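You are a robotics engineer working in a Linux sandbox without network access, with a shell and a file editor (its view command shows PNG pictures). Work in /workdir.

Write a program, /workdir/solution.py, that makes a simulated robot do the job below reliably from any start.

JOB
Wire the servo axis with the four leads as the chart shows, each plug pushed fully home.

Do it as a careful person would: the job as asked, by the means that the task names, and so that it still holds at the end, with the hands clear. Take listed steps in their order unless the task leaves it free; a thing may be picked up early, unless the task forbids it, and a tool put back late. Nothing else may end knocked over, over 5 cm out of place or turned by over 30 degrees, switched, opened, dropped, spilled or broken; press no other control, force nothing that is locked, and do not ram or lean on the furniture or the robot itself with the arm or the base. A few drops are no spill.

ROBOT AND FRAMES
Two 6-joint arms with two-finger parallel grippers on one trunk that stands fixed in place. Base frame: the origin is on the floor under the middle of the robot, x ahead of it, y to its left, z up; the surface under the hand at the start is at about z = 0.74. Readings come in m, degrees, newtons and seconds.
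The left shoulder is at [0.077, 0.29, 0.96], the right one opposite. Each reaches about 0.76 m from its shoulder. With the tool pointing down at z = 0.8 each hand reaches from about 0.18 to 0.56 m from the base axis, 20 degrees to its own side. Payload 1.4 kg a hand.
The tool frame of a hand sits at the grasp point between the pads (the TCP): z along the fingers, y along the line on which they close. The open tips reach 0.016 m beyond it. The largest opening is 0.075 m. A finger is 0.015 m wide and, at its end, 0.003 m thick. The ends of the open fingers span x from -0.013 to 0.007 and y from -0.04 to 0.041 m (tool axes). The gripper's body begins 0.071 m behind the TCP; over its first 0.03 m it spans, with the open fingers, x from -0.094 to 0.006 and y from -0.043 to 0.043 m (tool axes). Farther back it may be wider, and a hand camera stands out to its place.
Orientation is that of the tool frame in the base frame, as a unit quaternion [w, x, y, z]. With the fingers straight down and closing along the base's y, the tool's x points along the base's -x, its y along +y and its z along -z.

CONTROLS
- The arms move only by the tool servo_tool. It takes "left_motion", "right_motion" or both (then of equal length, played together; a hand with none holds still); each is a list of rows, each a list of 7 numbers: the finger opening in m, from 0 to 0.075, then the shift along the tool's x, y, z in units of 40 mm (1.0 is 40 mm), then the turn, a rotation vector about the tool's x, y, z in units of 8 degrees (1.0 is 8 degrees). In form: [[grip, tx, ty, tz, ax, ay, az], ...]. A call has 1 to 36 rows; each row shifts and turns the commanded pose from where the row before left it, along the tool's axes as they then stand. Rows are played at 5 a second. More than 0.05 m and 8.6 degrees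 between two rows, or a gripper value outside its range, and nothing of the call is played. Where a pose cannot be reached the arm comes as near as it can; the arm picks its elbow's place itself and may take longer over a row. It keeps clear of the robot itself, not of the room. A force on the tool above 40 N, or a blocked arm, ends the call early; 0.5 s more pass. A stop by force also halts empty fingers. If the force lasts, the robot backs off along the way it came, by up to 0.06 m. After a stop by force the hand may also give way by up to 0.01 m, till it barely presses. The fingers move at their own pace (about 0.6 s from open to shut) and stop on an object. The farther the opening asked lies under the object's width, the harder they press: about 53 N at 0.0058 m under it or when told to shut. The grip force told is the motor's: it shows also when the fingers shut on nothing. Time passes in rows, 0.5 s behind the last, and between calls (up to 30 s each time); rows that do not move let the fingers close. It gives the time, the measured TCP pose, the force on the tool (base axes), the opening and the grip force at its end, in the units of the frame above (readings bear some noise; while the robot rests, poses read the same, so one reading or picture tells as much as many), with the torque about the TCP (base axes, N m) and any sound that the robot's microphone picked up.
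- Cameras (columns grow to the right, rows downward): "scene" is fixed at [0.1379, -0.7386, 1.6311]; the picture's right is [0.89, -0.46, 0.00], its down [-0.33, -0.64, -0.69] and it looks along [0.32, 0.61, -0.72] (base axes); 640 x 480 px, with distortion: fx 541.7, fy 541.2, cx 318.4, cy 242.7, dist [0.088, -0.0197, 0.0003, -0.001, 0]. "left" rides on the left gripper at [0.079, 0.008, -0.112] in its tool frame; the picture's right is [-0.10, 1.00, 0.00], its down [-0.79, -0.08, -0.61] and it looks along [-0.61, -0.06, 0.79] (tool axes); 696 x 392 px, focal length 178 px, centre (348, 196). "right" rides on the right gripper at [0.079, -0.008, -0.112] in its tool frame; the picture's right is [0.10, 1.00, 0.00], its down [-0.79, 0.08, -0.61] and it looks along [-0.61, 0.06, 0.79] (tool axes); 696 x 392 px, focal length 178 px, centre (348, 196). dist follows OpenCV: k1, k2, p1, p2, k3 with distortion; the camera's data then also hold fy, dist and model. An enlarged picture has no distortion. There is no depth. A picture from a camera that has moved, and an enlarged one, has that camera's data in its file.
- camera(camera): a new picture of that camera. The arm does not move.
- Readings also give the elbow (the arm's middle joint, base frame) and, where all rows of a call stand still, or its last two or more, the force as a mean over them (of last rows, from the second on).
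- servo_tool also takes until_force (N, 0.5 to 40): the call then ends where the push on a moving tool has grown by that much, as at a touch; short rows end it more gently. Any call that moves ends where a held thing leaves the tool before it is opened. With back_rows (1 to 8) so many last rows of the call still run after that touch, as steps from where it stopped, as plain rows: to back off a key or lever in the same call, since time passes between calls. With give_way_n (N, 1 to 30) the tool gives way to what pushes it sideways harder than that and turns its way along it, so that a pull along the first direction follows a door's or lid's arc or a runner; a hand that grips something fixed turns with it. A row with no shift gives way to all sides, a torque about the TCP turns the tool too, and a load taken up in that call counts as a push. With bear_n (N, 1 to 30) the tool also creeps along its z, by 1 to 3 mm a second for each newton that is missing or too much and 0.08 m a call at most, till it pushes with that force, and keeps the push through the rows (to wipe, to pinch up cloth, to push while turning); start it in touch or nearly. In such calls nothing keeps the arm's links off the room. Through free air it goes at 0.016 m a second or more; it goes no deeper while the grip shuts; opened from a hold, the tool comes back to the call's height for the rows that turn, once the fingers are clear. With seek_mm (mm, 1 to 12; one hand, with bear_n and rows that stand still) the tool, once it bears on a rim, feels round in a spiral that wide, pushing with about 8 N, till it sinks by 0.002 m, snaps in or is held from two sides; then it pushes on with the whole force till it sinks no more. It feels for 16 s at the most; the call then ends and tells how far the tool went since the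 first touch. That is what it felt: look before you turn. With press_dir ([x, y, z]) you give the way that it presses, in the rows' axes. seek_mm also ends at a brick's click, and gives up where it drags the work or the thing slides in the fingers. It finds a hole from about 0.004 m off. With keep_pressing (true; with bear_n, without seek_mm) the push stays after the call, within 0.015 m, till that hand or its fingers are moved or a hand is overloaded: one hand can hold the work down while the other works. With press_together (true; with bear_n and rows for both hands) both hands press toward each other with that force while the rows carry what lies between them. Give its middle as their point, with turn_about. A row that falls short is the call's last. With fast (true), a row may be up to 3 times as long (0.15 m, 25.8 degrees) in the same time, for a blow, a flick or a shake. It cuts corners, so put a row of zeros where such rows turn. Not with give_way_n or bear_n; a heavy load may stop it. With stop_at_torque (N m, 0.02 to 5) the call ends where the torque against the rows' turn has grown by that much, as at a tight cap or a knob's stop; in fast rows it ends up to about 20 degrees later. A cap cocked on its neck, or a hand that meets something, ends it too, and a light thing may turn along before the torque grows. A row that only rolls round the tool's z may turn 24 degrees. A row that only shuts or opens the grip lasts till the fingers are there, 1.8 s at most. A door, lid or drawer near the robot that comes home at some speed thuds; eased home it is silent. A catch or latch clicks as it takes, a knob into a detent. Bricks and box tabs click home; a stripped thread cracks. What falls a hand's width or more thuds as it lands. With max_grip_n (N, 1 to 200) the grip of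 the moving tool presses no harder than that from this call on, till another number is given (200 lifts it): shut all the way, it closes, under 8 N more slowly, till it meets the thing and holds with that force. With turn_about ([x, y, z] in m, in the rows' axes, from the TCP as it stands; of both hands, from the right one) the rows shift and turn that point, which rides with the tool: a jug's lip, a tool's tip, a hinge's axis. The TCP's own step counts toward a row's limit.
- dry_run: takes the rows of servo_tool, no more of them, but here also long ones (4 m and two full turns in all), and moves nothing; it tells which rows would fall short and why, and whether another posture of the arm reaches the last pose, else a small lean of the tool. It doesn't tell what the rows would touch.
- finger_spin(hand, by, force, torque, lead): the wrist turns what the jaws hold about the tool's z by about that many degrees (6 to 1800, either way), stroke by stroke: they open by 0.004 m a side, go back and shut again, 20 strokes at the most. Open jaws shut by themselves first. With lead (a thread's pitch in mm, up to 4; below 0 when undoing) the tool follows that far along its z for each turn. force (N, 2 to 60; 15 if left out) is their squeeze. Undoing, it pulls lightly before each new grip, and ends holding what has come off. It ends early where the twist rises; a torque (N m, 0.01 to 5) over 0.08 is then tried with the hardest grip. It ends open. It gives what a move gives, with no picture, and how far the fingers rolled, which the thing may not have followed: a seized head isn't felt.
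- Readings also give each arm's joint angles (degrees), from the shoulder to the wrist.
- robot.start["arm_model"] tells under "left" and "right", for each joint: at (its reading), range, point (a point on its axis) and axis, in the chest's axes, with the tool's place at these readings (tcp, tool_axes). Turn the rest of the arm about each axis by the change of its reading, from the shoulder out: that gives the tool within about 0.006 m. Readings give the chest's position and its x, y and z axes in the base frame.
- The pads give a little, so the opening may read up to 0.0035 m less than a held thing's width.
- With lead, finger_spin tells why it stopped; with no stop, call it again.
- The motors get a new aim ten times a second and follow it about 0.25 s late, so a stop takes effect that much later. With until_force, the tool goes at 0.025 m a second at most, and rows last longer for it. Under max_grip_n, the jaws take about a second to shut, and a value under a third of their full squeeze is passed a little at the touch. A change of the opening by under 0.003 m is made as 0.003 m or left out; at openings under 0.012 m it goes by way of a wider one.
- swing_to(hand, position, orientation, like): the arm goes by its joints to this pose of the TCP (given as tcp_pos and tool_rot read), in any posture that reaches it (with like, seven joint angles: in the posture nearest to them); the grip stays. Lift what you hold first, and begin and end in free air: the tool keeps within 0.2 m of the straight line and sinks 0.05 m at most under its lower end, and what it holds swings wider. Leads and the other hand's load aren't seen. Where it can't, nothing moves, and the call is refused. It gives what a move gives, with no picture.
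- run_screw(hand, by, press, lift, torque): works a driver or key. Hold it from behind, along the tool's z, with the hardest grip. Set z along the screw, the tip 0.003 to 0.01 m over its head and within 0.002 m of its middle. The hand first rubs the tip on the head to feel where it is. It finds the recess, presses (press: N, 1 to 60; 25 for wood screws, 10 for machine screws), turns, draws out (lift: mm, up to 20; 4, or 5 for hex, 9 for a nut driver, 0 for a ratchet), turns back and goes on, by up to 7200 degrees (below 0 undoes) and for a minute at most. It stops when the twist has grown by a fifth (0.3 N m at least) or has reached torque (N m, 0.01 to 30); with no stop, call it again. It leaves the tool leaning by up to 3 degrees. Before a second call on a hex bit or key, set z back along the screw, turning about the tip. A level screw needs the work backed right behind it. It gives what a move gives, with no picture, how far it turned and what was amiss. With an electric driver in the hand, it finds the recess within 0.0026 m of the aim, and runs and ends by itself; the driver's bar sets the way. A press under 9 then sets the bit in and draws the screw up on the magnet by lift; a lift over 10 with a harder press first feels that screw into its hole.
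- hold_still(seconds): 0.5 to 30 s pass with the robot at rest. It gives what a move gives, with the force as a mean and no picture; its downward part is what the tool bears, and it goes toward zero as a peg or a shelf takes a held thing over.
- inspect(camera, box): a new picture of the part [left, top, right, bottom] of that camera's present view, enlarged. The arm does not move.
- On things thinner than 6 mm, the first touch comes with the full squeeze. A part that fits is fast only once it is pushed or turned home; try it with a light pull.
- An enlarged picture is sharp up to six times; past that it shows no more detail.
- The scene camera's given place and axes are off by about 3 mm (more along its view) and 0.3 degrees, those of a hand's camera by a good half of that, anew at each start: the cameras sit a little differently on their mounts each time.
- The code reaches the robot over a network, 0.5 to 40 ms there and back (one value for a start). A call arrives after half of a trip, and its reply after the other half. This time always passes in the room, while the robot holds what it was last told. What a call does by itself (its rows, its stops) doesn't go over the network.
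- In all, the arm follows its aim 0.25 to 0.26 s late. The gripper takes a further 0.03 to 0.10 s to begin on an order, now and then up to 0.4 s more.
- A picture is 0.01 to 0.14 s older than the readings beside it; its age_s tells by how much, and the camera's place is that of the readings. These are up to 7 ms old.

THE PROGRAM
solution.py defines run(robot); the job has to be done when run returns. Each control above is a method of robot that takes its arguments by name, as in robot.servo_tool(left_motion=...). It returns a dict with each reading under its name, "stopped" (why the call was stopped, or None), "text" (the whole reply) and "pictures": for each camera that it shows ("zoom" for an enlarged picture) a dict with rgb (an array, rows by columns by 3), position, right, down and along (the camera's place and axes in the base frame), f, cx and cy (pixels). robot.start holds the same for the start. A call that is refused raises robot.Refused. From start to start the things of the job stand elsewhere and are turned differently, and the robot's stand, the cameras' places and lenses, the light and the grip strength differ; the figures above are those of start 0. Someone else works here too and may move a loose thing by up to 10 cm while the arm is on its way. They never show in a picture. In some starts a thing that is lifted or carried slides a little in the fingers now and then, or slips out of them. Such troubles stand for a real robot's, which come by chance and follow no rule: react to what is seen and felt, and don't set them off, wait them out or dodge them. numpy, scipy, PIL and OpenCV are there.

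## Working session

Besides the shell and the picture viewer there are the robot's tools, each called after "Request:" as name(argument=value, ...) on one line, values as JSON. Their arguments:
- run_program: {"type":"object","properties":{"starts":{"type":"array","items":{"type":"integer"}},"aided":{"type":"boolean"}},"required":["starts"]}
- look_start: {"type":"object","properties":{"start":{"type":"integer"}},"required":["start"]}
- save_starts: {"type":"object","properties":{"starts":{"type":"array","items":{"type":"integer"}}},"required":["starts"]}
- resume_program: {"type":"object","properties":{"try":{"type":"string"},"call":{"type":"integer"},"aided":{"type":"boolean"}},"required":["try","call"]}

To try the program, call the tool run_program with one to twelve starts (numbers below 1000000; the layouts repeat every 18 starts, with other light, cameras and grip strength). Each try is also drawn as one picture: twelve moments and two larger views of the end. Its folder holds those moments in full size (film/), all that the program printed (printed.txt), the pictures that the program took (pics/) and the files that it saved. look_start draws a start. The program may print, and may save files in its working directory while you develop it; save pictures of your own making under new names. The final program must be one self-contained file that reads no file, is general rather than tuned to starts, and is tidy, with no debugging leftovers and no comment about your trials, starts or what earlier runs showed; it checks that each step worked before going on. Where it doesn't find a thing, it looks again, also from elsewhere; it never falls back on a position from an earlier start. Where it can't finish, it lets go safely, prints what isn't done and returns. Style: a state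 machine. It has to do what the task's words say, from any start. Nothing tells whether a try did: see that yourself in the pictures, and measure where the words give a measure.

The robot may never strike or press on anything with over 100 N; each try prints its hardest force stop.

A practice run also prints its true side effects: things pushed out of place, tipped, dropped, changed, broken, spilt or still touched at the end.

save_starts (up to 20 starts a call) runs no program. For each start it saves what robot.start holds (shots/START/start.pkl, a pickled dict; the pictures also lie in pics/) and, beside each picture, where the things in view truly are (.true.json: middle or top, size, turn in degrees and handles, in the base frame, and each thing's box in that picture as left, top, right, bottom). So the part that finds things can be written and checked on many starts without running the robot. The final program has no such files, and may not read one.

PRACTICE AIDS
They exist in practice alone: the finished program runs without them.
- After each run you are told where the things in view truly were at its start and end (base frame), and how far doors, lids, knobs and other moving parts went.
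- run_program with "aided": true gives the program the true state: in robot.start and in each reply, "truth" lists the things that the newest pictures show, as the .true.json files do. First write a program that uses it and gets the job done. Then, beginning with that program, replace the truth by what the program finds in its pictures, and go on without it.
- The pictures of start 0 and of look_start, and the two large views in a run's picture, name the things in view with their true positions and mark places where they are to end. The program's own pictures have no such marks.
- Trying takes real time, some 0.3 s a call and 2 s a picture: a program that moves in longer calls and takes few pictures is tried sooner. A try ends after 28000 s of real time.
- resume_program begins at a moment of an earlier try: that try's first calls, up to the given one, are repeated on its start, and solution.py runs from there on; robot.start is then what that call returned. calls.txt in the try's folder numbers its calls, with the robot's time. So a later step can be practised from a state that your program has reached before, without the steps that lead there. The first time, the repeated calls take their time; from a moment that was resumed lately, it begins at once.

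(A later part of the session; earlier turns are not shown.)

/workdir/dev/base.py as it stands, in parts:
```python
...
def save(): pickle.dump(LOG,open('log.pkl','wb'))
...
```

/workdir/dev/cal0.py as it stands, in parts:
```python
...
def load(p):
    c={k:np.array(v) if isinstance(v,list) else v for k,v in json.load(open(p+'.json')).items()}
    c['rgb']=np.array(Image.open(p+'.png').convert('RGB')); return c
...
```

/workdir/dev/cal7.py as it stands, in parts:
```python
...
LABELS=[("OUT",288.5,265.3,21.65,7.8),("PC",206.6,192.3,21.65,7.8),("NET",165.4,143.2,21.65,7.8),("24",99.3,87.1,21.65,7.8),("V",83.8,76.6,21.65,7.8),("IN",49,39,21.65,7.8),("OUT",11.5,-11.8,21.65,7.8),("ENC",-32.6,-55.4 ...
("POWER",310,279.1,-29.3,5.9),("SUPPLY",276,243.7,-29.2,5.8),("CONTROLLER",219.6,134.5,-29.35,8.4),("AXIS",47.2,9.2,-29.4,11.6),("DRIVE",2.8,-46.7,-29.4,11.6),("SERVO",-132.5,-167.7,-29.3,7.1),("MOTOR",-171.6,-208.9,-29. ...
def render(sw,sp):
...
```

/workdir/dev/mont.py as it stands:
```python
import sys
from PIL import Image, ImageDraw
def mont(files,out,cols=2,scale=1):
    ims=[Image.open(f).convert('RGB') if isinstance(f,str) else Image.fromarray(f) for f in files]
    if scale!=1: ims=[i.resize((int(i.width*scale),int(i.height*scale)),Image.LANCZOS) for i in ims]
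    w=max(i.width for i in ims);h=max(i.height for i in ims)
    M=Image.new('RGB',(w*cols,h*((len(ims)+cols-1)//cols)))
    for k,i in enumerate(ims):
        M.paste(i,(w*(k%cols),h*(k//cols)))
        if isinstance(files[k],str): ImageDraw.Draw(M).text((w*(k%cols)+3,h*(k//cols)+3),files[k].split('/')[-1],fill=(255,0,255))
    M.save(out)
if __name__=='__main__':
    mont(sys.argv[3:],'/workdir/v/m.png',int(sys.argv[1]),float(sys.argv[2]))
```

View /workdir/v/m.png

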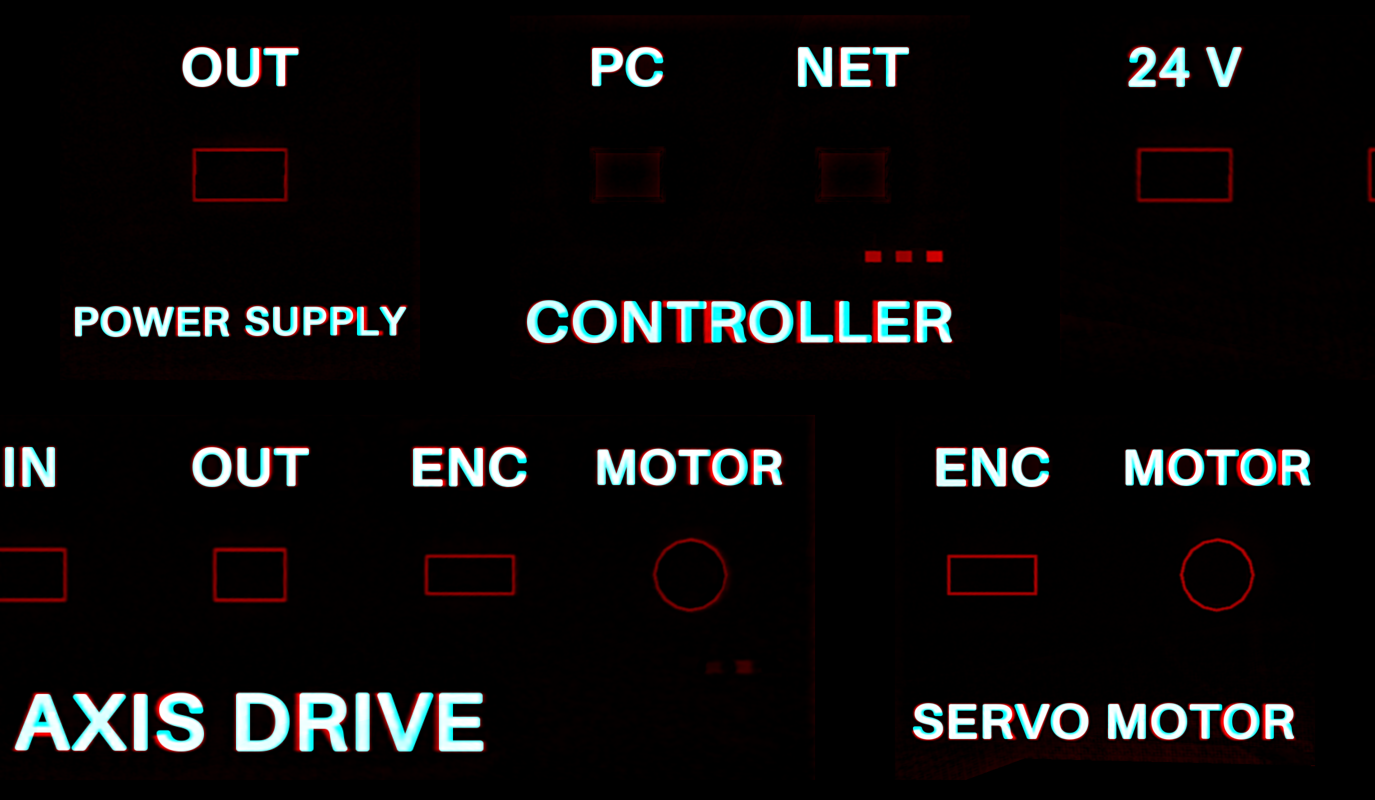

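```bash
cd /workdir; mkdir -p src; cat > src/10_geometry.py <<'EOF'
import cv2
import numpy as np
from PIL import Image, ImageDraw, ImageFont
from scipy.spatial import ConvexHull
from scipy.spatial.transform import Rotation

MM = 0.001
DEG = np.pi / 180
TABLE_Z = 0.74


# ---------------------------------------------------------------- geometry

def turn(vector):
    return cv2.Rodrigues(np.asarray(vector, float))[0]


def turn_vector(matrix):
    return Rotation.from_matrix(matrix[:3, :3]).as_rotvec()


def pose(place=(0, 0, 0), axes=np.eye(3)):
    result = np.eye(4)
    result[:3, :3], result[:3, 3] = axes, place
    return result


def inverse(frame):
    return pose(-frame[:3, :3].T @ frame[:3, 3], frame[:3, :3].T)


def carry(frame, points):
    return np.asarray(points, float) @ frame[:3, :3].T + frame[:3, 3]


def level(heading, pitch=0.0, roll=0.0):
    """Axes with x along the heading, raised by pitch and rolled about itself."""
    return turn([0, 0, heading]) @ turn([0, -pitch, 0]) @ turn([roll, 0, 0])


def heading_of(frame):
    return np.arctan2(frame[1, 0], frame[0, 0])


def wrap(angle):
    return (angle + np.pi) % (2 * np.pi) - np.pi


def tool_axes(heading, tilt=0.0, lean=0.0):
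    """Fingers down, tilted toward the heading and leaning sideways; the camera is behind them."""
    return level(heading, 0, lean) @ turn([0, -tilt, 0]) @ np.diag([-1.0, 1.0, -1.0])


def gap(first, second):
    """Distance and angle between two poses."""
    return (np.linalg.norm(first[:3, 3] - second[:3, 3]),
            np.linalg.norm(turn_vector(first[:3, :3].T @ second[:3, :3])))


def blend(first, second, share):
    spin = turn_vector(first[:3, :3].T @ second[:3, :3])
    return pose(first[:3, 3] + share * (second[:3, 3] - first[:3, 3]), first[:3, :3] @ turn(share * spin))


class Kinematics:
    """Forward and inverse kinematics of one arm, from the model that the robot gives."""

    def __init__(self, model, chest):
        self.used = [i for i, (low, high) in enumerate(model["range"]) if high > low]
        self.zero = np.radians(model["at"])[self.used]
        self.low, self.high = np.radians(model["range"])[self.used].T
        self.points = carry(chest, model["point"])[self.used]
        axes = np.array(model["axis"])[self.used] @ chest[:3, :3].T
        self.axes = axes / np.linalg.norm(axes, axis=1, keepdims=True)
        tool = Rotation.from_matrix(np.array(model["tool_axes"]).T).as_matrix()
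        self.tool = chest @ pose(model["tcp"], tool)

    def forward(self, angles):
        """The tool's pose, and each joint's point and axis."""
        frame, points, axes = np.eye(4), [], []
        for point, axis, change in zip(self.points, self.axes, angles - self.zero):
            points.append(frame[:3, :3] @ point + frame[:3, 3])
            axes.append(frame[:3, :3] @ axis)
            spin = turn(axis * change)
            frame = frame @ pose(point - spin @ point, spin)
        return frame @ self.tool, np.array(points), np.array(axes)

    def solve(self, target, angles):
        """Joint angles for the tool pose, starting from the given ones, or None."""
        for _ in range(30):
            tool, points, axes = self.forward(angles)
            error = np.r_[target[:3, 3] - tool[:3, 3],
                          0.2 * cv2.Rodrigues(target[:3, :3] @ tool[:3, :3].T)[0].ravel()]
            if np.linalg.norm(error) < 0.3 * MM:
                return angles
            jacobian = np.c_[np.cross(axes, tool[:3, 3] - points), 0.2 * axes].T
            step = np.linalg.solve(jacobian.T @ jacobian + 1e-4 * np.eye(len(angles)), jacobian.T @ error)
            angles = np.clip(angles + step * min(1.0, 0.4 / np.abs(step).max()), self.low, self.high)
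        return None

    def margin(self, angles):
        """How far the posture is from the nearest joint stop or from a stretched elbow."""
        return min(np.min(angles - self.low), np.min(self.high - angles), angles[2] - 15 * DEG)
EOF
cat > dev/reach.py <<'EOF'
import pickle,json
exec(open('src/10_geometry.py').read())
for i in range(18):
    s=pickle.load(open(f'shots/{i}/start.pkl','rb'))
    K={h:Kinematics(s['arm_model'][h],pose(s['chest position'])) for h in('left','right')}
    seen={}
    for c in ['scene','left','right']:
        for t in json.load(open(f'shots/{i}/pics/000_{c}.true.json'))['things']:
            if 'plug' in t['name']: seen[t['name'],tuple(t['centre'])]=t
    line=[]
    for (n,c),t in sorted(seen.items()):
        if c[0]<.5: continue
        k=K['left' if c[1]>0 else 'right'];hd=(t['yaw']+90)*DEG
        best=None
        for lean in (0,10,20,30,40,50):
            ok=[]
            for tilt in (0,10,20,30,40,50):
                T=pose(np.array(c)+level(hd)@[-.008,0,.004],tool_axes(hd,tilt*DEG,lean*DEG*np.sign(c[1])))
                q=k.solve(T,np.radians([0,60,80,20,90,0]))
                if q is not None and k.margin(q)>5*DEG: ok.append(tilt)
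            if ok: best=(lean,ok[0],ok[-1]);break
        line.append(f'{n[:3]} {c[0]:.2f} {best}')
    print(i,'; '.join(line))
k=K['right']
for tilt in (0,10,20,30,40,50):
  print(tilt,[np.degrees(k.solve(pose([.45,y,.79],tool_axes(0,tilt*DEG)),np.radians([0,60,80,20,90,0]))).round().tolist() for y in (-.26,-.08)])
EOF
python3 dev/reach.py
```

```text
0 ora 0.60 None; ora 0.67 None
1 ora 0.60 None; ora 0.69 None; red 0.52 (0, 0, 50)
2 ora 0.52 (0, 0, 50); ora 0.59 (0, 10, 50); red 0.63 (0, 40, 50); red 0.71 None
3 ora 0.53 (0, 0, 50); ora 0.61 (0, 30, 50); red 0.59 (0, 0, 0); red 0.68 None; yel 0.51 (0, 0, 50)
4 ora 0.53 (0, 0, 40); red 0.64 (0, 30, 50); red 0.71 None
5 gre 0.52 None; ora 0.54 (0, 0, 50); ora 0.63 None; red 0.53 (0, 0, 40)
6 ora 0.66 None; ora 0.75 None; red 0.63 None; red 0.72 None
7 ora 0.58 (0, 20, 50); ora 0.67 None; red 0.69 None
8 gre 0.53 (0, 0, 50); ora 0.66 (0, 50, 50); ora 0.74 None; red 0.54 (0, 0, 40)
9 ora 0.54 (0, 0, 50); ora 0.63 (0, 50, 50); red 0.53 (0, 0, 50); red 0.62 None
10 ora 0.52 (0, 0, 50); ora 0.60 (0, 30, 50); red 0.51 (0, 0, 50); red 0.59 (0, 20, 50)
11 ora 0.55 (0, 0, 50); ora 0.63 (0, 40, 50); red 0.65 (0, 40, 50)
12 ora 0.63 None; ora 0.72 None; red 0.54 (0, 0, 40); red 0.63 None; yel 0.54 (0, 0, 10)
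13 ora 0.56 (0, 0, 50); ora 0.65 None; red 0.59 (0, 20, 50); red 0.68 None
14 gre 0.57 (0, 0, 50); ora 0.55 (0, 0, 50); ora 0.64 (0, 50, 50); red 0.52 None; red 0.60 (0, 0, 0); yel 0.55 None
15 ora 0.56 (0, 10, 50); ora 0.64 (0, 30, 50); red 0.60 (0, 20, 50); red 0.69 None; yel 0.51 (0, 0, 50)
16 ora 0.56 (0, 0, 20); ora 0.64 None; red 0.58 (0, 0, 50); red 0.67 None
17 gre 0.52 (0, 0, 0); ora 0.68 (0, 50, 50); ora 0.75 None; red 0.64 None; red 0.73 None
0 [[5.0, 46.0, 84.0, 50.0, 90.0, 5.0], [27.0, 58.0, 62.0, 60.0, 90.0, 27.0]]
10 [[6.0, 38.0, 99.0, 34.0, 91.0, 6.0], [29.0, 48.0, 79.0, 44.0, 95.0, 28.0]]
20 [[6.0, 30.0, 112.0, 18.0, 92.0, 6.0], [30.0, 41.0, 93.0, 29.0, 100.0, 29.0]]
30 [[7.0, 25.0, 124.0, 1.0, 93.0, 6.0], [33.0, 36.0, 105.0, 13.0, 106.0, 29.0]]
40 [[7.0, 22.0, 134.0, -17.0, 95.0, 6.0], [35.0, 33.0, 115.0, -2.0, 111.0, 28.0]]
50 [[8.0, 23.0, 144.0, -37.0, 96.0, 5.0], [37.0, 32.0, 124.0, -20.0, 118.0, 26.0]]
```

```bash
cd /workdir; sed -i 's/lean\*DEG\*np.sign(c\[1\])/-lean*DEG*np.sign(c[1])/' dev/reach.py; python3 dev/reach.py | head -18
```

```text
0 ora 0.60 (10, 0, 10); ora 0.67 (30, 0, 0)
1 ora 0.60 (10, 0, 30); ora 0.69 (30, 0, 30); red 0.52 (0, 0, 50)
2 ora 0.52 (0, 0, 50); ora 0.59 (0, 10, 50); red 0.63 (0, 40, 50); red 0.71 (30, 30, 50)
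3 ora 0.53 (0, 0, 50); ora 0.61 (0, 30, 50); red 0.59 (0, 0, 0); red 0.68 (30, 0, 30); yel 0.51 (0, 0, 50)
4 ora 0.53 (0, 0, 40); red 0.64 (0, 30, 50); red 0.71 (10, 50, 50)
5 gre 0.52 (10, 0, 50); ora 0.54 (0, 0, 50); ora 0.63 (10, 0, 40); red 0.53 (0, 0, 40)
6 ora 0.66 (10, 40, 50); ora 0.75 (40, 20, 50); red 0.63 (10, 0, 0); red 0.72 (40, 0, 20)
7 ora 0.58 (0, 20, 50); ora 0.67 (20, 20, 50); red 0.69 (10, 40, 50)
8 gre 0.53 (0, 0, 50); ora 0.66 (0, 50, 50); ora 0.74 (30, 40, 50); red 0.54 (0, 0, 40)
9 ora 0.54 (0, 0, 50); ora 0.63 (0, 50, 50); red 0.53 (0, 0, 50); red 0.62 (20, 0, 50)
10 ora 0.52 (0, 0, 50); ora 0.60 (0, 30, 50); red 0.51 (0, 0, 50); red 0.59 (0, 20, 50)
11 ora 0.55 (0, 0, 50); ora 0.63 (0, 40, 50); red 0.65 (0, 40, 50)
12 ora 0.63 (10, 30, 50); ora 0.72 (40, 20, 50); red 0.54 (0, 0, 40); red 0.63 (10, 0, 10); yel 0.54 (0, 0, 10)
13 ora 0.56 (0, 0, 50); ora 0.65 (10, 30, 50); red 0.59 (0, 20, 50); red 0.68 (20, 20, 50)
14 gre 0.57 (0, 0, 50); ora 0.55 (0, 0, 50); ora 0.64 (0, 50, 50); red 0.52 None; red 0.60 (0, 0, 0); yel 0.55 (10, 0, 50)
15 ora 0.56 (0, 10, 50); ora 0.64 (0, 30, 50); red 0.60 (0, 20, 50); red 0.69 (20, 20, 50); yel 0.51 (0, 0, 50)
16 ora 0.56 (0, 0, 20); ora 0.64 (20, 0, 20); red 0.58 (0, 0, 50); red 0.67 (20, 10, 50)
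17 gre 0.52 (0, 0, 0); ora 0.68 (0, 50, 50); ora 0.75 (30, 50, 50); red 0.64 (20, 0, 50); red 0.73 (40, 0, 40)
```

```bash
cd /workdir; cat > src/20_view.py <<'EOF'


# ---------------------------------------------------------------- pictures and pose fitting

class View:
    """One undistorted picture. Poses of things in it are given in the camera's frame."""

    def __init__(self, picture, balance=np.ones(3)):
        self.rgb = picture["rgb"].astype(np.float32) * balance.astype(np.float32)
        self.f = picture["f"]
        self.centre = np.array([picture["cx"], picture["cy"]]) - 0.5
        self.size = np.array(self.rgb.shape[1::-1])
        axes = np.c_[picture["right"], picture["down"], picture["along"]]
        self.camera = pose(picture["position"], Rotation.from_matrix(axes).as_matrix())
        self.grey = cv2.cvtColor(self.rgb, cv2.COLOR_RGB2GRAY)

    def pixels(self, frame, points):
        seen = carry(frame, points)
        return self.f * seen[..., :2] / np.maximum(seen[..., 2:], 0.01) + self.centre

    def holds(self, pixels, border=0):
        return np.all((pixels >= border) & (pixels <= self.size - 1 - border), axis=-1)

    def ray(self, pixel):
        return np.r_[(np.asarray(pixel) - self.centre) / self.f, 1.0]


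def sample(image, pixels):
    pixels = pixels.astype(np.float32)
    return cv2.remap(image, pixels[..., 0], pixels[..., 1], cv2.INTER_LINEAR, borderMode=cv2.BORDER_REPLICATE)


def peak_shift(before, at, after):
    """Where the parabola through three values peaks, from the middle one."""
    return np.clip(0.5 * (before - after) / np.minimum(before + after - 2 * at, -1e-9), -0.5, 0.5)


def fit_pose(view, frame, points, targets, normals, weights, scale, prior):
    """Move the frame till its points meet the targets along the normals; outliers count little.

    prior is (pose, six standard deviations along and about that pose's axes). Gives the frame
    and the points' misses in pixels.
    """
    expected, spread = prior
    for _ in range(8):
        seen = carry(frame, points)
        miss = np.sum(normals * (view.pixels(frame, points) - targets), axis=1)
        slope = np.c_[normals, -np.sum(normals * seen[:, :2], axis=1) / seen[:, 2]]
        slope = slope * (view.f / seen[:, 2:]) @ expected[:3, :3]
        arms = points @ (expected[:3, :3].T @ frame[:3, :3]).T
        jacobian = np.c_[slope, np.cross(arms, slope)]
        trust = weights / (scale ** 2 + miss ** 2) / (1 + (miss / (3 * scale)) ** 2)
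        offset = inverse(expected) @ frame
        drift = np.r_[offset[:3, 3], turn_vector(offset)]
        step = -np.linalg.solve(jacobian.T @ (jacobian * trust[:, None]) + np.diag(spread ** -2.0),
                                jacobian.T @ (trust * miss) + drift / spread ** 2)
        frame = expected @ pose(offset[:3, 3] + step[:3], turn(step[3:]) @ offset[:3, :3])
    return frame, np.sum(normals * (view.pixels(frame, points) - targets), axis=1)


def spread_of(millimetres, degrees):
    return np.r_[np.broadcast_to(millimetres, 3) * MM, np.broadcast_to(degrees, 3) * DEG]
EOF
cat > src/30_panel.py <<'EOF'


# ---------------------------------------------------------------- the devices' front panel
# The four fronts lie in one plane. Its frame has x into the devices, y to the left and z up,
# with the origin in the drive's middle socket. The tables below are in millimetres.

SOCKET_HEIGHT = 45 * MM
# left edge, right edge, grey of the front, grey of its lettering
FRONTS = ((315, 239, 85, 200), (225, 129, 175, 40), (115, -115, 68, 205), (-128, -214, 48, 215))
OPENINGS = {"red": (18.4, 10.1), "green": (14.05, 10.1), "yellow": (17.4, 7.5), "orange": (14.0, 14.0)}
SOCKETS = {
    "supply OUT": (277.0, "red"),
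    "controller PC": (199.5, "green"),
    "controller NET": (154.5, "green"),
    "drive 24 V": (88.0, "red"),
    "drive IN": (44.0, "green"),
    "drive OUT": (0.0, "green"),
    "drive ENC": (-44.0, "yellow"),
    "drive MOTOR": (-88.0, "orange"),
    "motor ENC": (-148.5, "yellow"),
    "motor MOTOR": (-193.5, "orange"),
}
# word, left end, right end, height of its middle, height of its letters
WORDS = (
    ("OUT", 288.5, 265.3, 21.65, 7.9), ("PC", 206.6, 192.3, 21.65, 7.9), ("NET", 165.4, 143.2, 21.65, 7.9),
    ("24 V", 99.3, 76.6, 21.65, 7.9), ("IN", 49.0, 39.0, 21.65, 7.9), ("OUT", 11.5, -11.8, 21.65, 7.9),
    ("ENC", -32.6, -55.4, 21.65, 7.9), ("MOTOR", -69.5, -106.5, 21.6, 7.2),
    ("ENC", -137.3, -159.9, 21.6, 7.9), ("MOTOR", -175.1, -212.2, 21.55, 7.2),
    ("POWER", 310.0, 279.1, -29.3, 5.9), ("SUPPLY", 276.0, 243.7, -29.2, 5.9),
    ("CONTROLLER", 219.6, 134.5, -29.35, 8.5), ("AXIS", 47.2, 9.2, -29.4, 11.7), ("DRIVE", 2.8, -46.7, -29.4, 11.7),
    ("SERVO", -132.5, -167.7, -29.3, 7.2), ("MOTOR", -171.6, -208.9, -29.3, 7.2),
)
# the typeface: where a letter's ink begins and ends, and how far the next letter begins
LETTERS = {
    "A": (5, 142, 148), "C": (8, 140, 148), "D": (14, 139, 148), "E": (14, 129, 137), "I": (14, 43, 57),
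    "L": (14, 119, 125), "M": (14, 157, 171), "N": (14, 134, 148), "O": (8, 151, 159), "P": (14, 130, 137),
    "R": (14, 144, 148), "S": (6, 129, 137), "T": (2, 123, 125), "U": (12, 135, 148), "V": (1, 135, 137),
    "W": (0, 193, 193), "X": (2, 135, 137), "Y": (3, 133, 137), "2": (7, 106, 114), "4": (3, 113, 114),
    " ": (0, 0, 57),
}


class Panel:
    """A drawing of the fronts, and the search for it in pictures."""

    LEFT, TOP, WIDTH, HEIGHT, FINE = 330, 45, 560, 100, 10

    def __init__(self):
        self.drawing = np.full((self.HEIGHT * self.FINE, self.WIDTH * self.FINE), 60, np.float32)
        self.words, self.marks, self.scaled = [], [], {}
        for left, right, grey, _ in FRONTS:
            self.patch(left, right, 0, 80)[:] = grey
        for word in WORDS:
            self.write(*word)
        for place, colour in SOCKETS.values():
            self.outline(place, colour)

    def patch(self, left, right, middle, height):
        x0, x1, y0, y1 = (int(round(self.FINE * v)) for v in (
            self.LEFT - left, self.LEFT - right, self.TOP - middle - height / 2, self.TOP - middle + height / 2))
        return self.drawing[y0:y1, x0:x1]

    def write(self, word, left, right, middle, height):
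        font = ImageFont.load_default(100)
        ink = next(front[3] for front in FRONTS if front[0] > left > front[1])
        starts = np.cumsum([0] + [LETTERS[letter][2] for letter in word[:-1]])
        spans = starts[:, None] + np.array([LETTERS[letter][:2] for letter in word])
        spans = np.interp(spans, (spans[0, 0], spans[-1, 1]), (left, right))
        self.words.append(((left + right) / 2, middle, left - right + 3, height + 4))
        for letter, (begin, end) in zip(word, spans):
            if letter == " ":
                continue
            image = Image.new("L", (160, 160))
            ImageDraw.Draw(image).text((20, 20), letter, 255, font, stroke_width=3)
            patch = self.patch(begin, end, middle, height)
            cover = cv2.resize(np.array(image.crop(image.getbbox()), np.float32) / 255, patch.shape[::-1],
                               interpolation=cv2.INTER_AREA)
            patch += cover * (ink - patch)
            self.marks.append(((begin + end) / 2, middle, max(begin - end + 2, 7), height + 3))

    def outline(self, place, colour):
        width, height = OPENINGS[colour]
        patch = self.patch(place + 12, place - 12, 0, 24)
        z, y = np.abs(np.indices(patch.shape) + 0.5 - 12 * self.FINE) / self.FINE
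        beyond = np.hypot(y, z) - width / 2 if colour == "orange" else np.maximum(y - width / 2, z - height / 2)
        patch += np.clip(0.5 + (0.33 - beyond) * self.FINE, 0, 1) * (min(150, 260 - 0.8 * patch.max()) - patch)
        patch += np.clip(0.5 - (0.33 + beyond) * self.FINE, 0, 1) * (42 - patch)
        self.marks.append((place, 0, width + 3, height + 3))

    def match(self, view, frame, boxes, reach, fine, least):
        """Find each box of the drawing within reach mm of where the frame puts it.

        Gives the boxes' middles on the panel, their pixels in the picture and their likeness.
        """
        if fine not in self.scaled:
            size = (int(self.WIDTH * fine), int(self.HEIGHT * fine))
            self.scaled[fine] = cv2.GaussianBlur(cv2.resize(self.drawing, size, interpolation=cv2.INTER_AREA),
                                                 (0, 0), 0.7)
        points, pixels, scores = [], [], []
        ry, rz = np.ceil(np.broadcast_to(reach, 2) * fine).astype(int)
        for y, z, width, height in boxes:
            corners = np.array([(0, y + a * width / 2, z + b * height / 2) for a in (-1, 1) for b in (-1, 1)]) * MM
            if not view.holds(view.pixels(frame, corners), -min(ry, rz) / 2).all():
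                continue
            x0, x1 = (int(round((self.LEFT - y + a * width / 2) * fine)) for a in (-1, 1))
            y0, y1 = (int(round((self.TOP - z + a * height / 2) * fine)) for a in (-1, 1))
            ys, zs = np.meshgrid(self.LEFT - (np.arange(x0 - ry, x1 + ry) + 0.5) / fine,
                                 self.TOP - (np.arange(y0 - rz, y1 + rz) + 0.5) / fine)
            flat = sample(view.grey, view.pixels(frame, np.stack([0 * ys, ys, zs], -1) * MM))
            score = cv2.matchTemplate(cv2.GaussianBlur(flat, (0, 0), 0.6), self.scaled[fine][y0:y1, x0:x1],
                                      cv2.TM_CCOEFF_NORMED)
            _, best, _, (a, b) = cv2.minMaxLoc(score)
            if best < least or not (0 < a < 2 * ry and 0 < b < 2 * rz):
                continue
            shift = np.array([0, a - ry + peak_shift(*score[b, a - 1:a + 2]),
                              b - rz + peak_shift(*score[b - 1:b + 2, a])]) / fine
            points.append(np.array([0, y, z]) * MM)
            pixels.append(view.pixels(frame, points[-1] - shift * MM))
            scores.append(best)
        return np.reshape(points, (-1, 3)), np.reshape(pixels, (-1, 2)), np.array(scores)

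    @staticmethod
    def adjust(view, frame, points, pixels, scores, scale, prior):
        normals = np.tile(np.eye(2), (len(points), 1))
        weights = np.repeat(scores ** 4 * np.where(points[:, 2] == 0, 4.0, 1.0), 2)
        for widen in (6, 2.5, 1):
            frame, miss = fit_pose(view, frame, np.repeat(points, 2, 0), np.repeat(pixels, 2, 0), normals,
                                   weights, scale * widen, prior)
        return frame, np.hypot(*miss.reshape(-1, 2).T) < 3 * scale

    def locate(self, view, guess, reach, doubt):
        """The panel's pose in the view and the points on it that bear this out; None if not found.

        reach is how many mm the guess may be off along the panel, doubt how many degrees it may be turned.
        """
        axis = inverse(guess) @ np.r_[view.ray(view.size / 2), 0]
        eye = inverse(guess)[:3, 3]
        aim = np.array([0, np.clip(eye[1] - eye[0] * axis[1] / max(axis[0], 0.3), -0.2, 0.3), 0])
        sharpness = view.f * MM / carry(guess, aim)[2]
        centred = guess @ pose(aim)
        prior = (centred, spread_of(np.max(reach) + 3, doubt))
        fine = float(np.clip(np.round(2 * sharpness) / 2, 1.5, 4))
        stages = [(self.marks, 3.0, fine, 0.7, 0.35), (self.marks, 1.2, fine, 0.75, 0.15)]
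        if np.max(reach) > 3:
            stages[:0] = [(self.words, reach, 1.0, 0.6, 1.5), (self.words, 6.0, 1.5, 0.6, 0.7)]
        frame, backed = centred, None
        for boxes, search, scale, least, noise in stages:
            points, pixels, scores = self.match(view, frame @ pose(-aim), boxes, search, scale, least)
            if len(points) == 0:
                continue
            frame, good = self.adjust(view, frame, points - aim, pixels, scores, max(noise * sharpness, 0.25), prior)
            backed = points[good]
        if backed is None or len(backed) < 6:
            return None
        return frame @ pose(-aim), backed
EOF
cat > dev/t_panel.py <<'EOF'
import pickle,time,sys
for f in ('10_geometry','20_view','30_panel'): exec(open(f'src/{f}.py').read())
np.set_printoptions(precision=2,suppress=True,linewidth=200)
L=pickle.load(open('runs/004_start11/log.pkl','rb'))
Z=[(t,k['camera'],o['pictures']['zoom']) for n,t,k,o,_ in L if n=='inspect']
ba=pickle.load(open('dev/face_ba2.pkl','rb'))
YC={'drive':0,'motor':-171,'ctrl':177,'supply':277}
P=Panel();Image.fromarray(P.drawing.astype(np.uint8)).resize((1400,250)).save('v/m.png')
off={}
for i,(t,h,c) in enumerate(Z):
    v=View(c);t0=time.time()
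    r=P.locate(v,inverse(v.camera)@pose([.483,-.0645,.785]),25,4)
    dt=time.time()-t0
    if r is None: print(i,'none');continue
    R,tt=[(R,tt) for j,R,tt in ba[t][1] if j==i][0]
    D=inverse(pose(tt,R))@r[0]@pose([0,YC[t]*MM,0])
    print(i,t,len(r[1]),D[:3,3]*1000,turn_vector(D)/DEG,'%.2f'%dt)
    pts,pix,sc=P.match(v,r[0],P.marks,1.5,4.0,.7)
    for p,u,s in zip(pts,pix,sc):
        d=inverse(r[0])@np.r_[v.ray(u),0];e=inverse(r[0])[:3,3];q=e-d[:3]*e[0]/d[0]
        off.setdefault((round(p[2]*1000),round(p[1]*1000,1)),[]).append([*(q-p)[1:]*1000,s])
print(' '.join(f'{k[1]}:{np.median(off[k],0)}' for k in sorted(off) if np.abs(np.median(off[k],0)[:2]).max()>.17 or k[0]==0))
EOF
python3 dev/t_panel.py
```

```text
0 motor 16 [ 0.08 -0.01  0.01] [ 0.04 -0.65  0.9 ] 0.08
1 motor 16 [-0.22  0.05  0.1 ] [ 0.21 -0.21  0.52] 0.05
2 motor 36 [ 0.32  0.31 -0.08] [ 0.07 -0.33  0.31] 0.07
3 motor 18 [-0.92  0.56  0.26] [-0.05 -0.61 -0.17] 0.05
4 motor 25 [-0.98  0.29  0.56] [-0.06 -0.46 -0.13] 0.05
5 motor 31 [-0.47 -0.02  0.27] [ 0.09 -0.29  0.12] 0.05
6 drive 44 [-0.09  0.04  0.03] [-0.01 -0.16 -0.08] 0.06
7 drive 37 [-0.05 -0.02  0.1 ] [-0.06 -0.78 -0.1 ] 0.05
8 drive 51 [-0.13 -0.01  0.04] [-0.02 -0.27 -0.06] 0.07
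9 drive 32 [-0.07  0.04  0.03] [-0.03 -0.11 -0.14] 0.05
10 drive 44 [-0.17  0.04  0.07] [-0.04 -0.06 -0.11] 0.05
11 drive 55 [-0.16 -0.    0.07] [-0.02 -0.09 -0.04] 0.08
12 ctrl 27 [-0.38 -0.01  0.05] [-0.01  0.02  0.42] 0.06
13 ctrl 13 [-0.13 -0.03  0.03] [0.12 0.45 0.4 ] 0.04
14 ctrl 27 [ 0.11  0.11 -0.01] [-0.    0.12  0.21] 0.05
15 ctrl 34 [-0.48  0.19  0.12] [-0.03 -0.14  0.17] 0.06
16 ctrl 30 [-0.65  0.12  0.33] [ 0.08 -0.26  0.23] 0.06
17 ctrl 29 [ 0.08 -0.01 -0.07] [0.1  0.08 0.31] 0.05
18 supply 20 [-0.73 -0.05  0.07] [-0.21 -1.23 -0.06] 0.05
19 supply 13 [-0.54 -0.02  0.22] [-0.1  -0.71 -0.1 ] 0.04
20 supply 15 [-0.12 -0.13  0.05] [-0.05 -0.35  0.39] 0.04
21 supply 34 [-0.06 -0.07  0.05] [-0.2  -0.04  0.02] 0.06
22 supply 32 [-0.38 -0.01  0.19] [-0.13 -0.39  0.08] 0.05
23 supply 16 [-0.01 -0.03  0.  ] [-0.18 -0.06 -0.02] 0.04
24 drive 49 [ 0.09 -0.04  0.02] [-0.01  0.04 -0.16] 0.07
25 drive 46 [ 0.06 -0.04 -0.03] [-0.07  0.04 -0.18] 0.06
26 drive 50 [-0.04  0.06  0.02] [-0.05  0.03 -0.24] 0.07
27 drive 44 [ 0.14 -0.2  -0.02] [-0.03  0.11 -0.13] 0.07
28 drive 51 [ 0.08 -0.13 -0.07] [-0.08  0.16 -0.15] 0.07
29 drive 52 [-0.01  0.03 -0.01] [-0.1   0.03 -0.22] 0.06
-42.0:[0.2  0.05 0.97] -14.6:[ 0.27 -0.04  0.93] 41.6:[ 0.11 -0.18  0.92] 251.3:[-0.43 -0.1   0.91] 256.6:[-0.47 -0.11  0.95] 262.0:[-0.27 -0.1   0.95] 273.6:[ 0.22 -0.06  0.89] -193.5:[-0.04 -0.    0.95] -148.5:[-0.39 -0.    0.95] -88.0:[0.07 0.01 0.93] -44.0:[-0.03 -0.    0.97] 0.0:[-0.02 -0.01  0.95] 44.0:[-0.07  0.01  0.95] 88.0:[ 0.01 -0.02  0.96] 154.5:[ 0.04 -0.02  0.99] 199.5:[0.02 0.01 0.99] 277.0:[0.04 0.01 0.97] -209.0:[ 0.39 -0.13  0.95] -201.1:[ 0.32 -0.03  0.97] -103.3:[ 0.29 -0.11  0.94] -95.4:[ 0.22 -0.02  0.98] 80.3:[-0.21 -0.    0.98] 96.6:[0.18 0.13 0.92]
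```

```bash
cd /workdir; python3 - <<'EOF'
p='src/30_panel.py';s=open(p).read()
s=s.replace('''    " ": (0, 0, 57),
}
''','''    " ": (0, 0, 57),
}
KERNING = {"TO": -4, "LY": -19, "RV": -4}
''')
s=s.replace("[LETTERS[letter][2] for letter in word[:-1]])","[LETTERS[a][2] + KERNING.get(a + b, 0) for a, b in zip(word, word[1:])])")
open(p,'w').write(s)
EOF
cat > dev/t_panel2.py <<'EOF'
import pickle,time,sys
for f in ('10_geometry','20_view','30_panel'): exec(open(f'src/{f}.py').read())
np.set_printoptions(precision=2,suppress=True,linewidth=200)
from scipy.optimize import least_squares
Z=[]
for r in ('004','003','002'):
  L=pickle.load(open(f'runs/{r}_start11/log.pkl','rb'))
  Z+=[o['pictures']['zoom'] for n,t,k,o,_ in L if n=='inspect']
P=Panel();V=[];ob=[];keys={}
for c in Z:
    v=View(c);r=P.locate(v,inverse(v.camera)@pose([.483,-.0645,.785]),25,4)
    if r is None or len(r[1])<14: continue
    for p,u,s in zip(*P.match(v,r[0],P.marks,1.5,4.0,.85)):
        k=keys.setdefault((round(p[2]*1000,2),round(p[1]*1000,2)),len(keys));ob.append((len(V),k,*u))
    V.append((v,r[0]))
ob=np.array(ob);J=ob[:,0].astype(int);K=ob[:,1].astype(int);nv=len(V);print(nv,len(ob))
X0=np.array([(0,y,z) for z,y in keys])*MM
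face=np.array([[i for i,f in enumerate(FRONTS) if f[0]>y>f[1]][0] for z,y in keys])
fix=np.array([z==0 and abs(y)<100 for z,y in keys])
R0=np.array([T[:3,:3] for v,T in V]);t0=np.array([T[:3,3] for v,T in V]);F=np.array([[v.f,*v.centre] for v,T in V])
def f(x):
    a=x[:nv*6].reshape(-1,6);d=x[nv*6+4:].reshape(-1,2);dx=x[nv*6:nv*6+4]*[1,1,0,1]
    Rs=Rotation.from_rotvec(a[:,:3]*.01).as_matrix()@R0
    Q=np.einsum('nij,nj->ni',Rs[J],(X0+np.c_[dx[face],d]*MM)[K])+(t0+a[:,3:]*.001)[J]
    return np.r_[(Q[:,:2]/Q[:,2:]*F[J,:1]+F[J,1:]-ob[:,2:]).ravel(),(d*np.where(fix,20,.01)[:,None]).ravel()]
x=least_squares(f,np.zeros(nv*6+4+len(X0)*2),loss='soft_l1',f_scale=.2,max_nfev=25).x
print('res',np.median(np.abs(f(x)[:len(ob)*2])),'dx',x[nv*6:nv*6+4]);d=x[nv*6+4:].reshape(-1,2)
for w,l,r,z,h in WORDS:
    i=[k for (zz,y),k in keys.items() if abs(zz-z)<.1 and l>y>r];y=X0[i,1]*1000
    co=np.polyfit(y,d[i,0],1) if len(i)>2 else [0,d[i,0].mean()]
    print('("%s", %.2f, %.2f, %.2f, %.1f),'%(w,l+np.polyval(co,l),r+np.polyval(co,r),z+d[i,1].mean(),h),'res',np.abs(d[i,0]-np.polyval(co,y)).max().round(2))
print([(y,d[k]) for (z,y),k in keys.items() if z==0])
EOF
python3 dev/t_panel2.py
```

```text
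41 1225
res 0.02768000179128194 dx [ 0.02  0.02 16.02  0.02]
("OUT", 288.84, 265.40, 21.70, 7.9), res 0.01
("PC", 206.55, 192.25, 21.66, 7.9), res 0.03
("NET", 165.44, 143.13, 21.66, 7.9), res 0.04
("24 V", 99.64, 76.44, 21.65, 7.9), res 0.07
("IN", 49.05, 39.05, 21.61, 7.9), res 0.01
("OUT", 11.60, -11.86, 21.67, 7.9), res 0.01
("ENC", -32.68, -55.44, 21.71, 7.9), res 0.05
("MOTOR", -69.73, -106.68, 21.62, 7.2), res 0.05
("ENC", -138.14, -160.91, 21.68, 7.9), res 0.03
("MOTOR", -176.19, -213.17, 21.56, 7.2), res 0.07
("POWER", 310.50, 279.36, -29.32, 5.9), res 0.08
("SUPPLY", 276.50, 243.77, -29.34, 5.9), res 0.09
("CONTROLLER", 219.71, 134.35, -29.38, 8.5), res 0.1
("AXIS", 47.34, 9.24, -29.47, 11.7), res 0.03
("DRIVE", 2.81, -46.82, -29.46, 11.7), res 0.15
("SERVO", -133.23, -168.87, -29.49, 7.2), res 0.07
("MOTOR", -172.84, -210.34, -29.47, 7.2), res 0.01
[(np.float64(-88.0), array([ 0., -0.])), (np.float64(-148.5), array([-0.97, -0.01])), (np.float64(-193.5), array([-1.04, -0.02])), (np.float64(44.0), array([-0.,  0.])), (np.float64(0.0), array([0., 0.])), (np.float64(-44.0), array([-0., -0.])), (np.float64(199.5), array([-0.04,  0.02])), (np.float64(154.5), array([-0.  , -0.01])), (np.float64(88.0), array([ 0., -0.])), (np.float64(277.0), array([0.3 , 0.01]))]
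```

```bash
cd /workdir; python3 - <<'EOF'
import re
p='src/30_panel.py';s=open(p).read()
a=s.index('WORDS = (');b=s.index('# the typeface')
s=s[:a]+'''WORDS = (
    ("OUT", 288.85, 265.4, 21.7, 7.9), ("PC", 206.55, 192.25, 21.65, 7.9), ("NET", 165.45, 143.15, 21.65, 7.9),
    ("24 V", 99.65, 76.45, 21.65, 7.9), ("IN", 49.05, 39.05, 21.6, 7.9), ("OUT", 11.6, -11.85, 21.65, 7.9),
    ("ENC", -32.7, -55.45, 21.7, 7.9), ("MOTOR", -69.75, -106.7, 21.6, 7.2),
    ("ENC", -138.15, -160.9, 21.7, 7.9), ("MOTOR", -176.2, -213.15, 21.55, 7.2),
    ("POWER", 310.5, 279.35, -29.3, 5.9), ("SUPPLY", 276.5, 243.75, -29.35, 5.9),
    ("CONTROLLER", 219.7, 134.35, -29.4, 8.5), ("AXIS", 47.35, 9.25, -29.45, 11.7),
    ("DRIVE", 2.8, -46.8, -29.45, 11.7), ("SERVO", -133.25, -168.85, -29.5, 7.2),
    ("MOTOR", -172.85, -210.35, -29.45, 7.2),
)
'''+s[b:]
s=s.replace('(277.0, "red")','(277.3, "red")').replace('-148.5','-149.5').replace('-193.5','-194.5').replace('(-128, -214, 48, 215)','(-129, -215, 48, 215)')
open(p,'w').write(s)
EOF
cat > src/40_plug.py <<'EOF'


# ---------------------------------------------------------------- the plugs
# A plug's frame has x along its nose, y across its width and z up, with the origin in the
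# shoulder that lies against the panel once it is home. Sizes are in millimetres.

def box(begin, end, width, height, rounding=0.0):
    corners = np.array([(x, a * (width / 2 - rounding), b * (height / 2 - rounding))
                        for x in (begin + rounding, end - rounding) for a in (-1, 1) for b in (-1, 1)])
    if rounding:
        octant = np.array([(a, b, 4 - a - b) for a in range(5) for b in range(5 - a)], float)
        octant *= rounding / np.linalg.norm(octant, axis=1, keepdims=True)
        corners = np.concatenate([corner + octant * np.sign(corner - corners.mean(0)) for corner in corners])
    return corners * MM


def lathe(*rings):
    """A round part from its rings, each as its place along x and its diameter."""
    around = np.linspace(0, 2 * np.pi, 32, endpoint=False)
    return np.concatenate([np.c_[np.full(32, x), d / 2 * np.cos(around), d / 2 * np.sin(around)]
                           for x, d in rings]) * MM


class Part:
    """A convex piece of a plug or a finger; look is "colour", "black" or "other"."""

    def __init__(self, points, look):
        self.points, self.look = points, look
        self.planes = np.unique(ConvexHull(points).equations.round(6), axis=0)

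    def hides(self, eye, points, grown):
        """Which points the part, grown by that much, hides from the eye."""
        start = self.planes[:, :3] @ eye + self.planes[:, 3] - grown
        rate = (points - eye) @ self.planes[:, :3].T
        with np.errstate(divide="ignore", invalid="ignore"):
            crossing = -start / rate
        enters = np.where(rate < 0, crossing, 0).max(axis=1)
        leaves = np.where(rate > 0, crossing, 1).min(axis=1)
        return enters < leaves


class Kind:
    """The shape and colour of one lead's plugs."""

    def __init__(self, name, hues, tint, width, height, length, nose, parts):
        self.name, self.hues, self.tint = name, hues, np.array(tint, np.float32)
        self.width, self.height, self.length, self.nose = (v * MM for v in (width, height, length, nose))
        self.parts = [Part(points, look) for points, look in parts]
        self.round = name == "orange"

    def mask(self, view):
        """Where the picture has this lead's colour."""
        hue, saturation, value = cv2.split(cv2.cvtColor(view.rgb, cv2.COLOR_RGB2HSV))
        low, high = self.hues
        return ((hue - low) % 360 < high - low) & (saturation > 0.45) & (saturation * value > 22)


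def make_kinds(d):
    def boxy(name, hues, tint, v, nose_look):
        width, height, length, rounding, nose, nose_width, nose_height, tail, root, end = v
        return Kind(name, hues, tint, width, height, length, nose, [
            (box(-length, 0, width, height, rounding), "colour"),
            (box(0, nose, nose_width, nose_height), nose_look),
            (lathe((-length, root), (-length - tail, end)), "black")])
    kinds = {}
    if "red" in d: kinds["red"] = boxy("red", (-20, 11), (1, -0.5, -0.5), d["red"], "colour")
    if "green" in d: kinds["green"] = boxy("green", (100, 165), (-0.6, 1, -0.4), d["green"], "other")
    if "yellow" in d: kinds["yellow"] = boxy("yellow", (39, 68), (0.5, 0.5, -1), d["yellow"], "other")
    if "orange" in d:
        dia, length, rear, cone, ring0, ring1, ringd, nose, nosed, tail, root, end = d["orange"]
        kinds["orange"] = Kind("orange", (12, 38), (1, -0.2, -0.8), dia, dia, length, nose, [
            (lathe((-length, rear), (-cone, dia), (-ring0, dia)), "colour"),
            (lathe((0, nosed), (nose, nosed)), "other"),
            (lathe((-length, root), (-length - tail, end)), "black"),
            (lathe((-ring0, ringd), (0, ringd)), "other")])
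    return kinds


DIMS = {"red": [22, 16, 28, 1.5, 10, 16.5, 8.5, 10, 9, 6], "green": [15, 15, 27, 1.5, 14, 12, 8, 10, 8, 5],
        "yellow": [26, 15, 31, 1.5, 10, 15.5, 6, 10, 8, 5], "orange": [20, 34, 14, 23, 7, 1, 20, 12, 12, 10, 10, 7]}
KINDS = make_kinds(DIMS)


def outline_points(view, frame, kind, covers=()):
    """Points on the visible outlines of a plug's parts, their outward normals in the picture, and their parts.

    covers are other parts that may stand in the way, each with its pose in the view.
    """
    eye = inverse(frame)[:3, 3]
    points, normals, owners = [], [], []
    for index, part in enumerate(kind.parts):
        pixels = view.pixels(frame, part.points)
        ring = cv2.convexHull(pixels.astype(np.float32), returnPoints=False).ravel()
        after = np.roll(ring, -1)
        edges = pixels[after] - pixels[ring]
        lengths = np.maximum(np.hypot(*edges.T), 1e-9)
        ends = np.cumsum(lengths)
        stations = np.arange(0.5, ends[-1], max(2.0, view.f / np.linalg.norm(eye) * 0.7 * MM))
        on = np.searchsorted(ends, stations)
        share = ((ends[on] - stations) / lengths[on])[:, None]
        found = share * part.points[ring[on]] + (1 - share) * part.points[after[on]]
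        outward = edges[on][:, ::-1] * (1, -1) / lengths[on, None]
        outward *= np.sign(np.sum(outward * (pixels[ring[on]] - pixels.mean(0)), axis=1))[:, None]
        nearer = found + 0.6 * MM * (eye - found) / np.linalg.norm(eye)
        free = np.ones(len(found), bool)
        for other in kind.parts:
            if other is not part:
                free &= ~other.hides(eye, nearer, 0.1 * MM)
        for other, place in covers:
            free &= ~other.hides(inverse(place)[:3, 3], carry(inverse(place) @ frame, found), 0.0)
        points.append(found[free])
        normals.append(outward[free])
        owners.append(np.full(free.sum(), index))
    return np.concatenate(points), np.concatenate(normals), np.concatenate(owners)


def find_edges(view, frame, kind, reach, covers=()):
    """Look across the plug's outline for the picture's edges, up to reach pixels to either side.

    Gives the outline's points, normals and parts, the edges' pixels and how clear each edge is (0 to 1).
    """
    points, normals, owners = outline_points(view, frame, kind, covers)
    pixels = view.pixels(frame, points)
    inside = view.holds(pixels, 3)
    points, normals, owners, pixels = points[inside], normals[inside], owners[inside], pixels[inside]
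    if len(points) == 0:
        return points, normals, owners, pixels, np.zeros(0)
    steps = np.arange(-int(reach) - 4, int(reach) + 5)
    lines = pixels[:, None] + steps[:, None] * normals[:, None]
    along = (normals[:, ::-1] * (1, -1))[:, None]
    rgb = sum(sample(view.rgb, lines + side * along) for side in (-1, 0, 1)) / 3
    rgb = cv2.GaussianBlur(rgb, (5, 1), 0.9)
    outer, inner = rgb[:, 3:-1] + rgb[:, 4:], rgb[:, 1:-3] + rgb[:, :-4]
    total = (outer + inner).mean(axis=2) + 40
    tinted = (inner - outer) @ kind.tint / total
    darker = (outer - inner).max(axis=2) / total * (inner.max(axis=2) < 1.1 * inner.min(axis=2) + 60)
    changed = np.abs((outer - inner).mean(axis=2)) / total
    looks = np.array([part.look for part in kind.parts])[owners][:, None]
    strength = np.where(looks == "colour", tinted, np.where(looks == "black", darker, changed))
    offsets = steps[2:-2]
    peaks = (strength[:, 1:-1] >= strength[:, :-2]) & (strength[:, 1:-1] >= strength[:, 2:])
    best = 1 + np.argmax(peaks * strength[:, 1:-1] / (1 + (offsets[1:-1] / reach) ** 2), axis=1)
    rows = np.arange(len(points))
    height = strength[rows, best]
    found = offsets[best] + peak_shift(strength[rows, best - 1], height, strength[rows, best + 1])
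    clear = np.clip((height - 0.03) / 0.15, 0, 1) * peaks[rows, best - 1]
    return points, normals, owners, pixels + found[:, None] * normals, clear


def track_plug(view, frame, kind, prior, reach, covers=()):
    """Fit the plug to the picture from a pose that is up to reach metres off.

    Gives the pose and the share of the coloured body's visible outline that lies on an edge.
    """
    sharpness = view.f / frame[2, 3]
    last = max(1.5, 0.5 * MM * sharpness)
    support = 0.0
    for search in np.r_[np.geomspace(max(reach * sharpness, last), last, 5), last]:
        points, normals, owners, targets, clear = find_edges(view, frame, kind, search, covers)
        if np.sum(owners == 0) < 8:
            return frame, 0.0
        plain = np.array([part.look == "other" for part in kind.parts])[owners]
        weights = clear * np.where(plain, 0.5 if search < 1.5 * MM * sharpness else 0.1, 1.0) / 4
        frame, miss = fit_pose(view, frame, points, targets, normals, weights, max(search / 4, 0.5), prior)
        support = np.mean(((np.abs(miss) < last) & (clear > 0.2))[owners == 0])
    return frame, support
EOF
cat > dev/lib.py <<'EOF'
import pickle,time,sys,glob,json,os
for _f in sorted(glob.glob('/workdir/src/[1-4]*.py')): exec(compile(open(_f).read(),_f,'exec'))
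np.set_printoptions(precision=2,suppress=True,linewidth=200)
sys.path.insert(0,'/workdir/dev')
from mont import mont
def draw_plug(view,frame,kind,covers=(),im=None,up=1):
    if im is None: im=cv2.resize(view.rgb.clip(0,255).astype(np.uint8),None,fx=up,fy=up,interpolation=cv2.INTER_CUBIC)
    p,n,o=outline_points(view,frame,kind,covers)
    for u,k in zip((view.pixels(frame,p)+.5)*up-.5,o): cv2.circle(im,tuple((u*16).round().astype(int).tolist()),14,[(0,255,255),(255,0,255),(0,80,255),(0,255,0)][k],-1,cv2.LINE_AA,4)
    return im
def loadpic(p):
    c={k:np.array(v) if isinstance(v,list) else v for k,v in json.load(open(p+'.json')).items()}
    c['rgb']=np.array(Image.open(p+'.png').convert('RGB')); return c
def true_frame(t):
    k=KINDS[t['name'].split()[0]];R=level((t['yaw']+90)*DEG,(90-t['tilt'])*DEG)
    return pose(np.array(t['centre'])+R@[(k.length-k.nose)/2,0,0],R)
EOF
cat > dev/t_plug0.py <<'EOF'
exec(open('/workdir/dev/lib.py').read())
from scipy.optimize import minimize
D='runs/003_start11/pics/'
cases=[('038','green',[.418,.389,.747],3),('041','green',[.418,.389,.747],3),('045','red',[.646,.46,.748],-31),('051','orange',[.551,-.362,.75],-158),('055','yellow',[.46,-.437,.747],173)]
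ims=[]
for f,n,c,yaw in cases:
    v=View(loadpic(D+f+'_zoom'));k=KINDS[n]
    T=inverse(v.camera)@true_frame(dict(name=n,centre=c,yaw=yaw,tilt=90))
    m=cv2.morphologyEx(k.mask(v).astype(np.uint8),cv2.MORPH_OPEN,np.ones((55,55)));ys,xs=np.nonzero(m)
    cen=carry(T,[-k.length/2,0,0]);T[:3,3]+=v.ray([xs.mean(),ys.mean()])*cen[2]-cen
    for r in (6,3): T,s=track_plug(v,T,k,(T,spread_of(10,6)),r*MM)
    print(f,s);ims.append(draw_plug(v,T,k))
mont(ims,'v/m.png',2)
EOF
python3 dev/t_plug0.py
```

```text
038 0.9738562091503268
041 0.9548387096774194
045 0.9886363636363636
051 0.7361111111111112
055 0.9042553191489362
```

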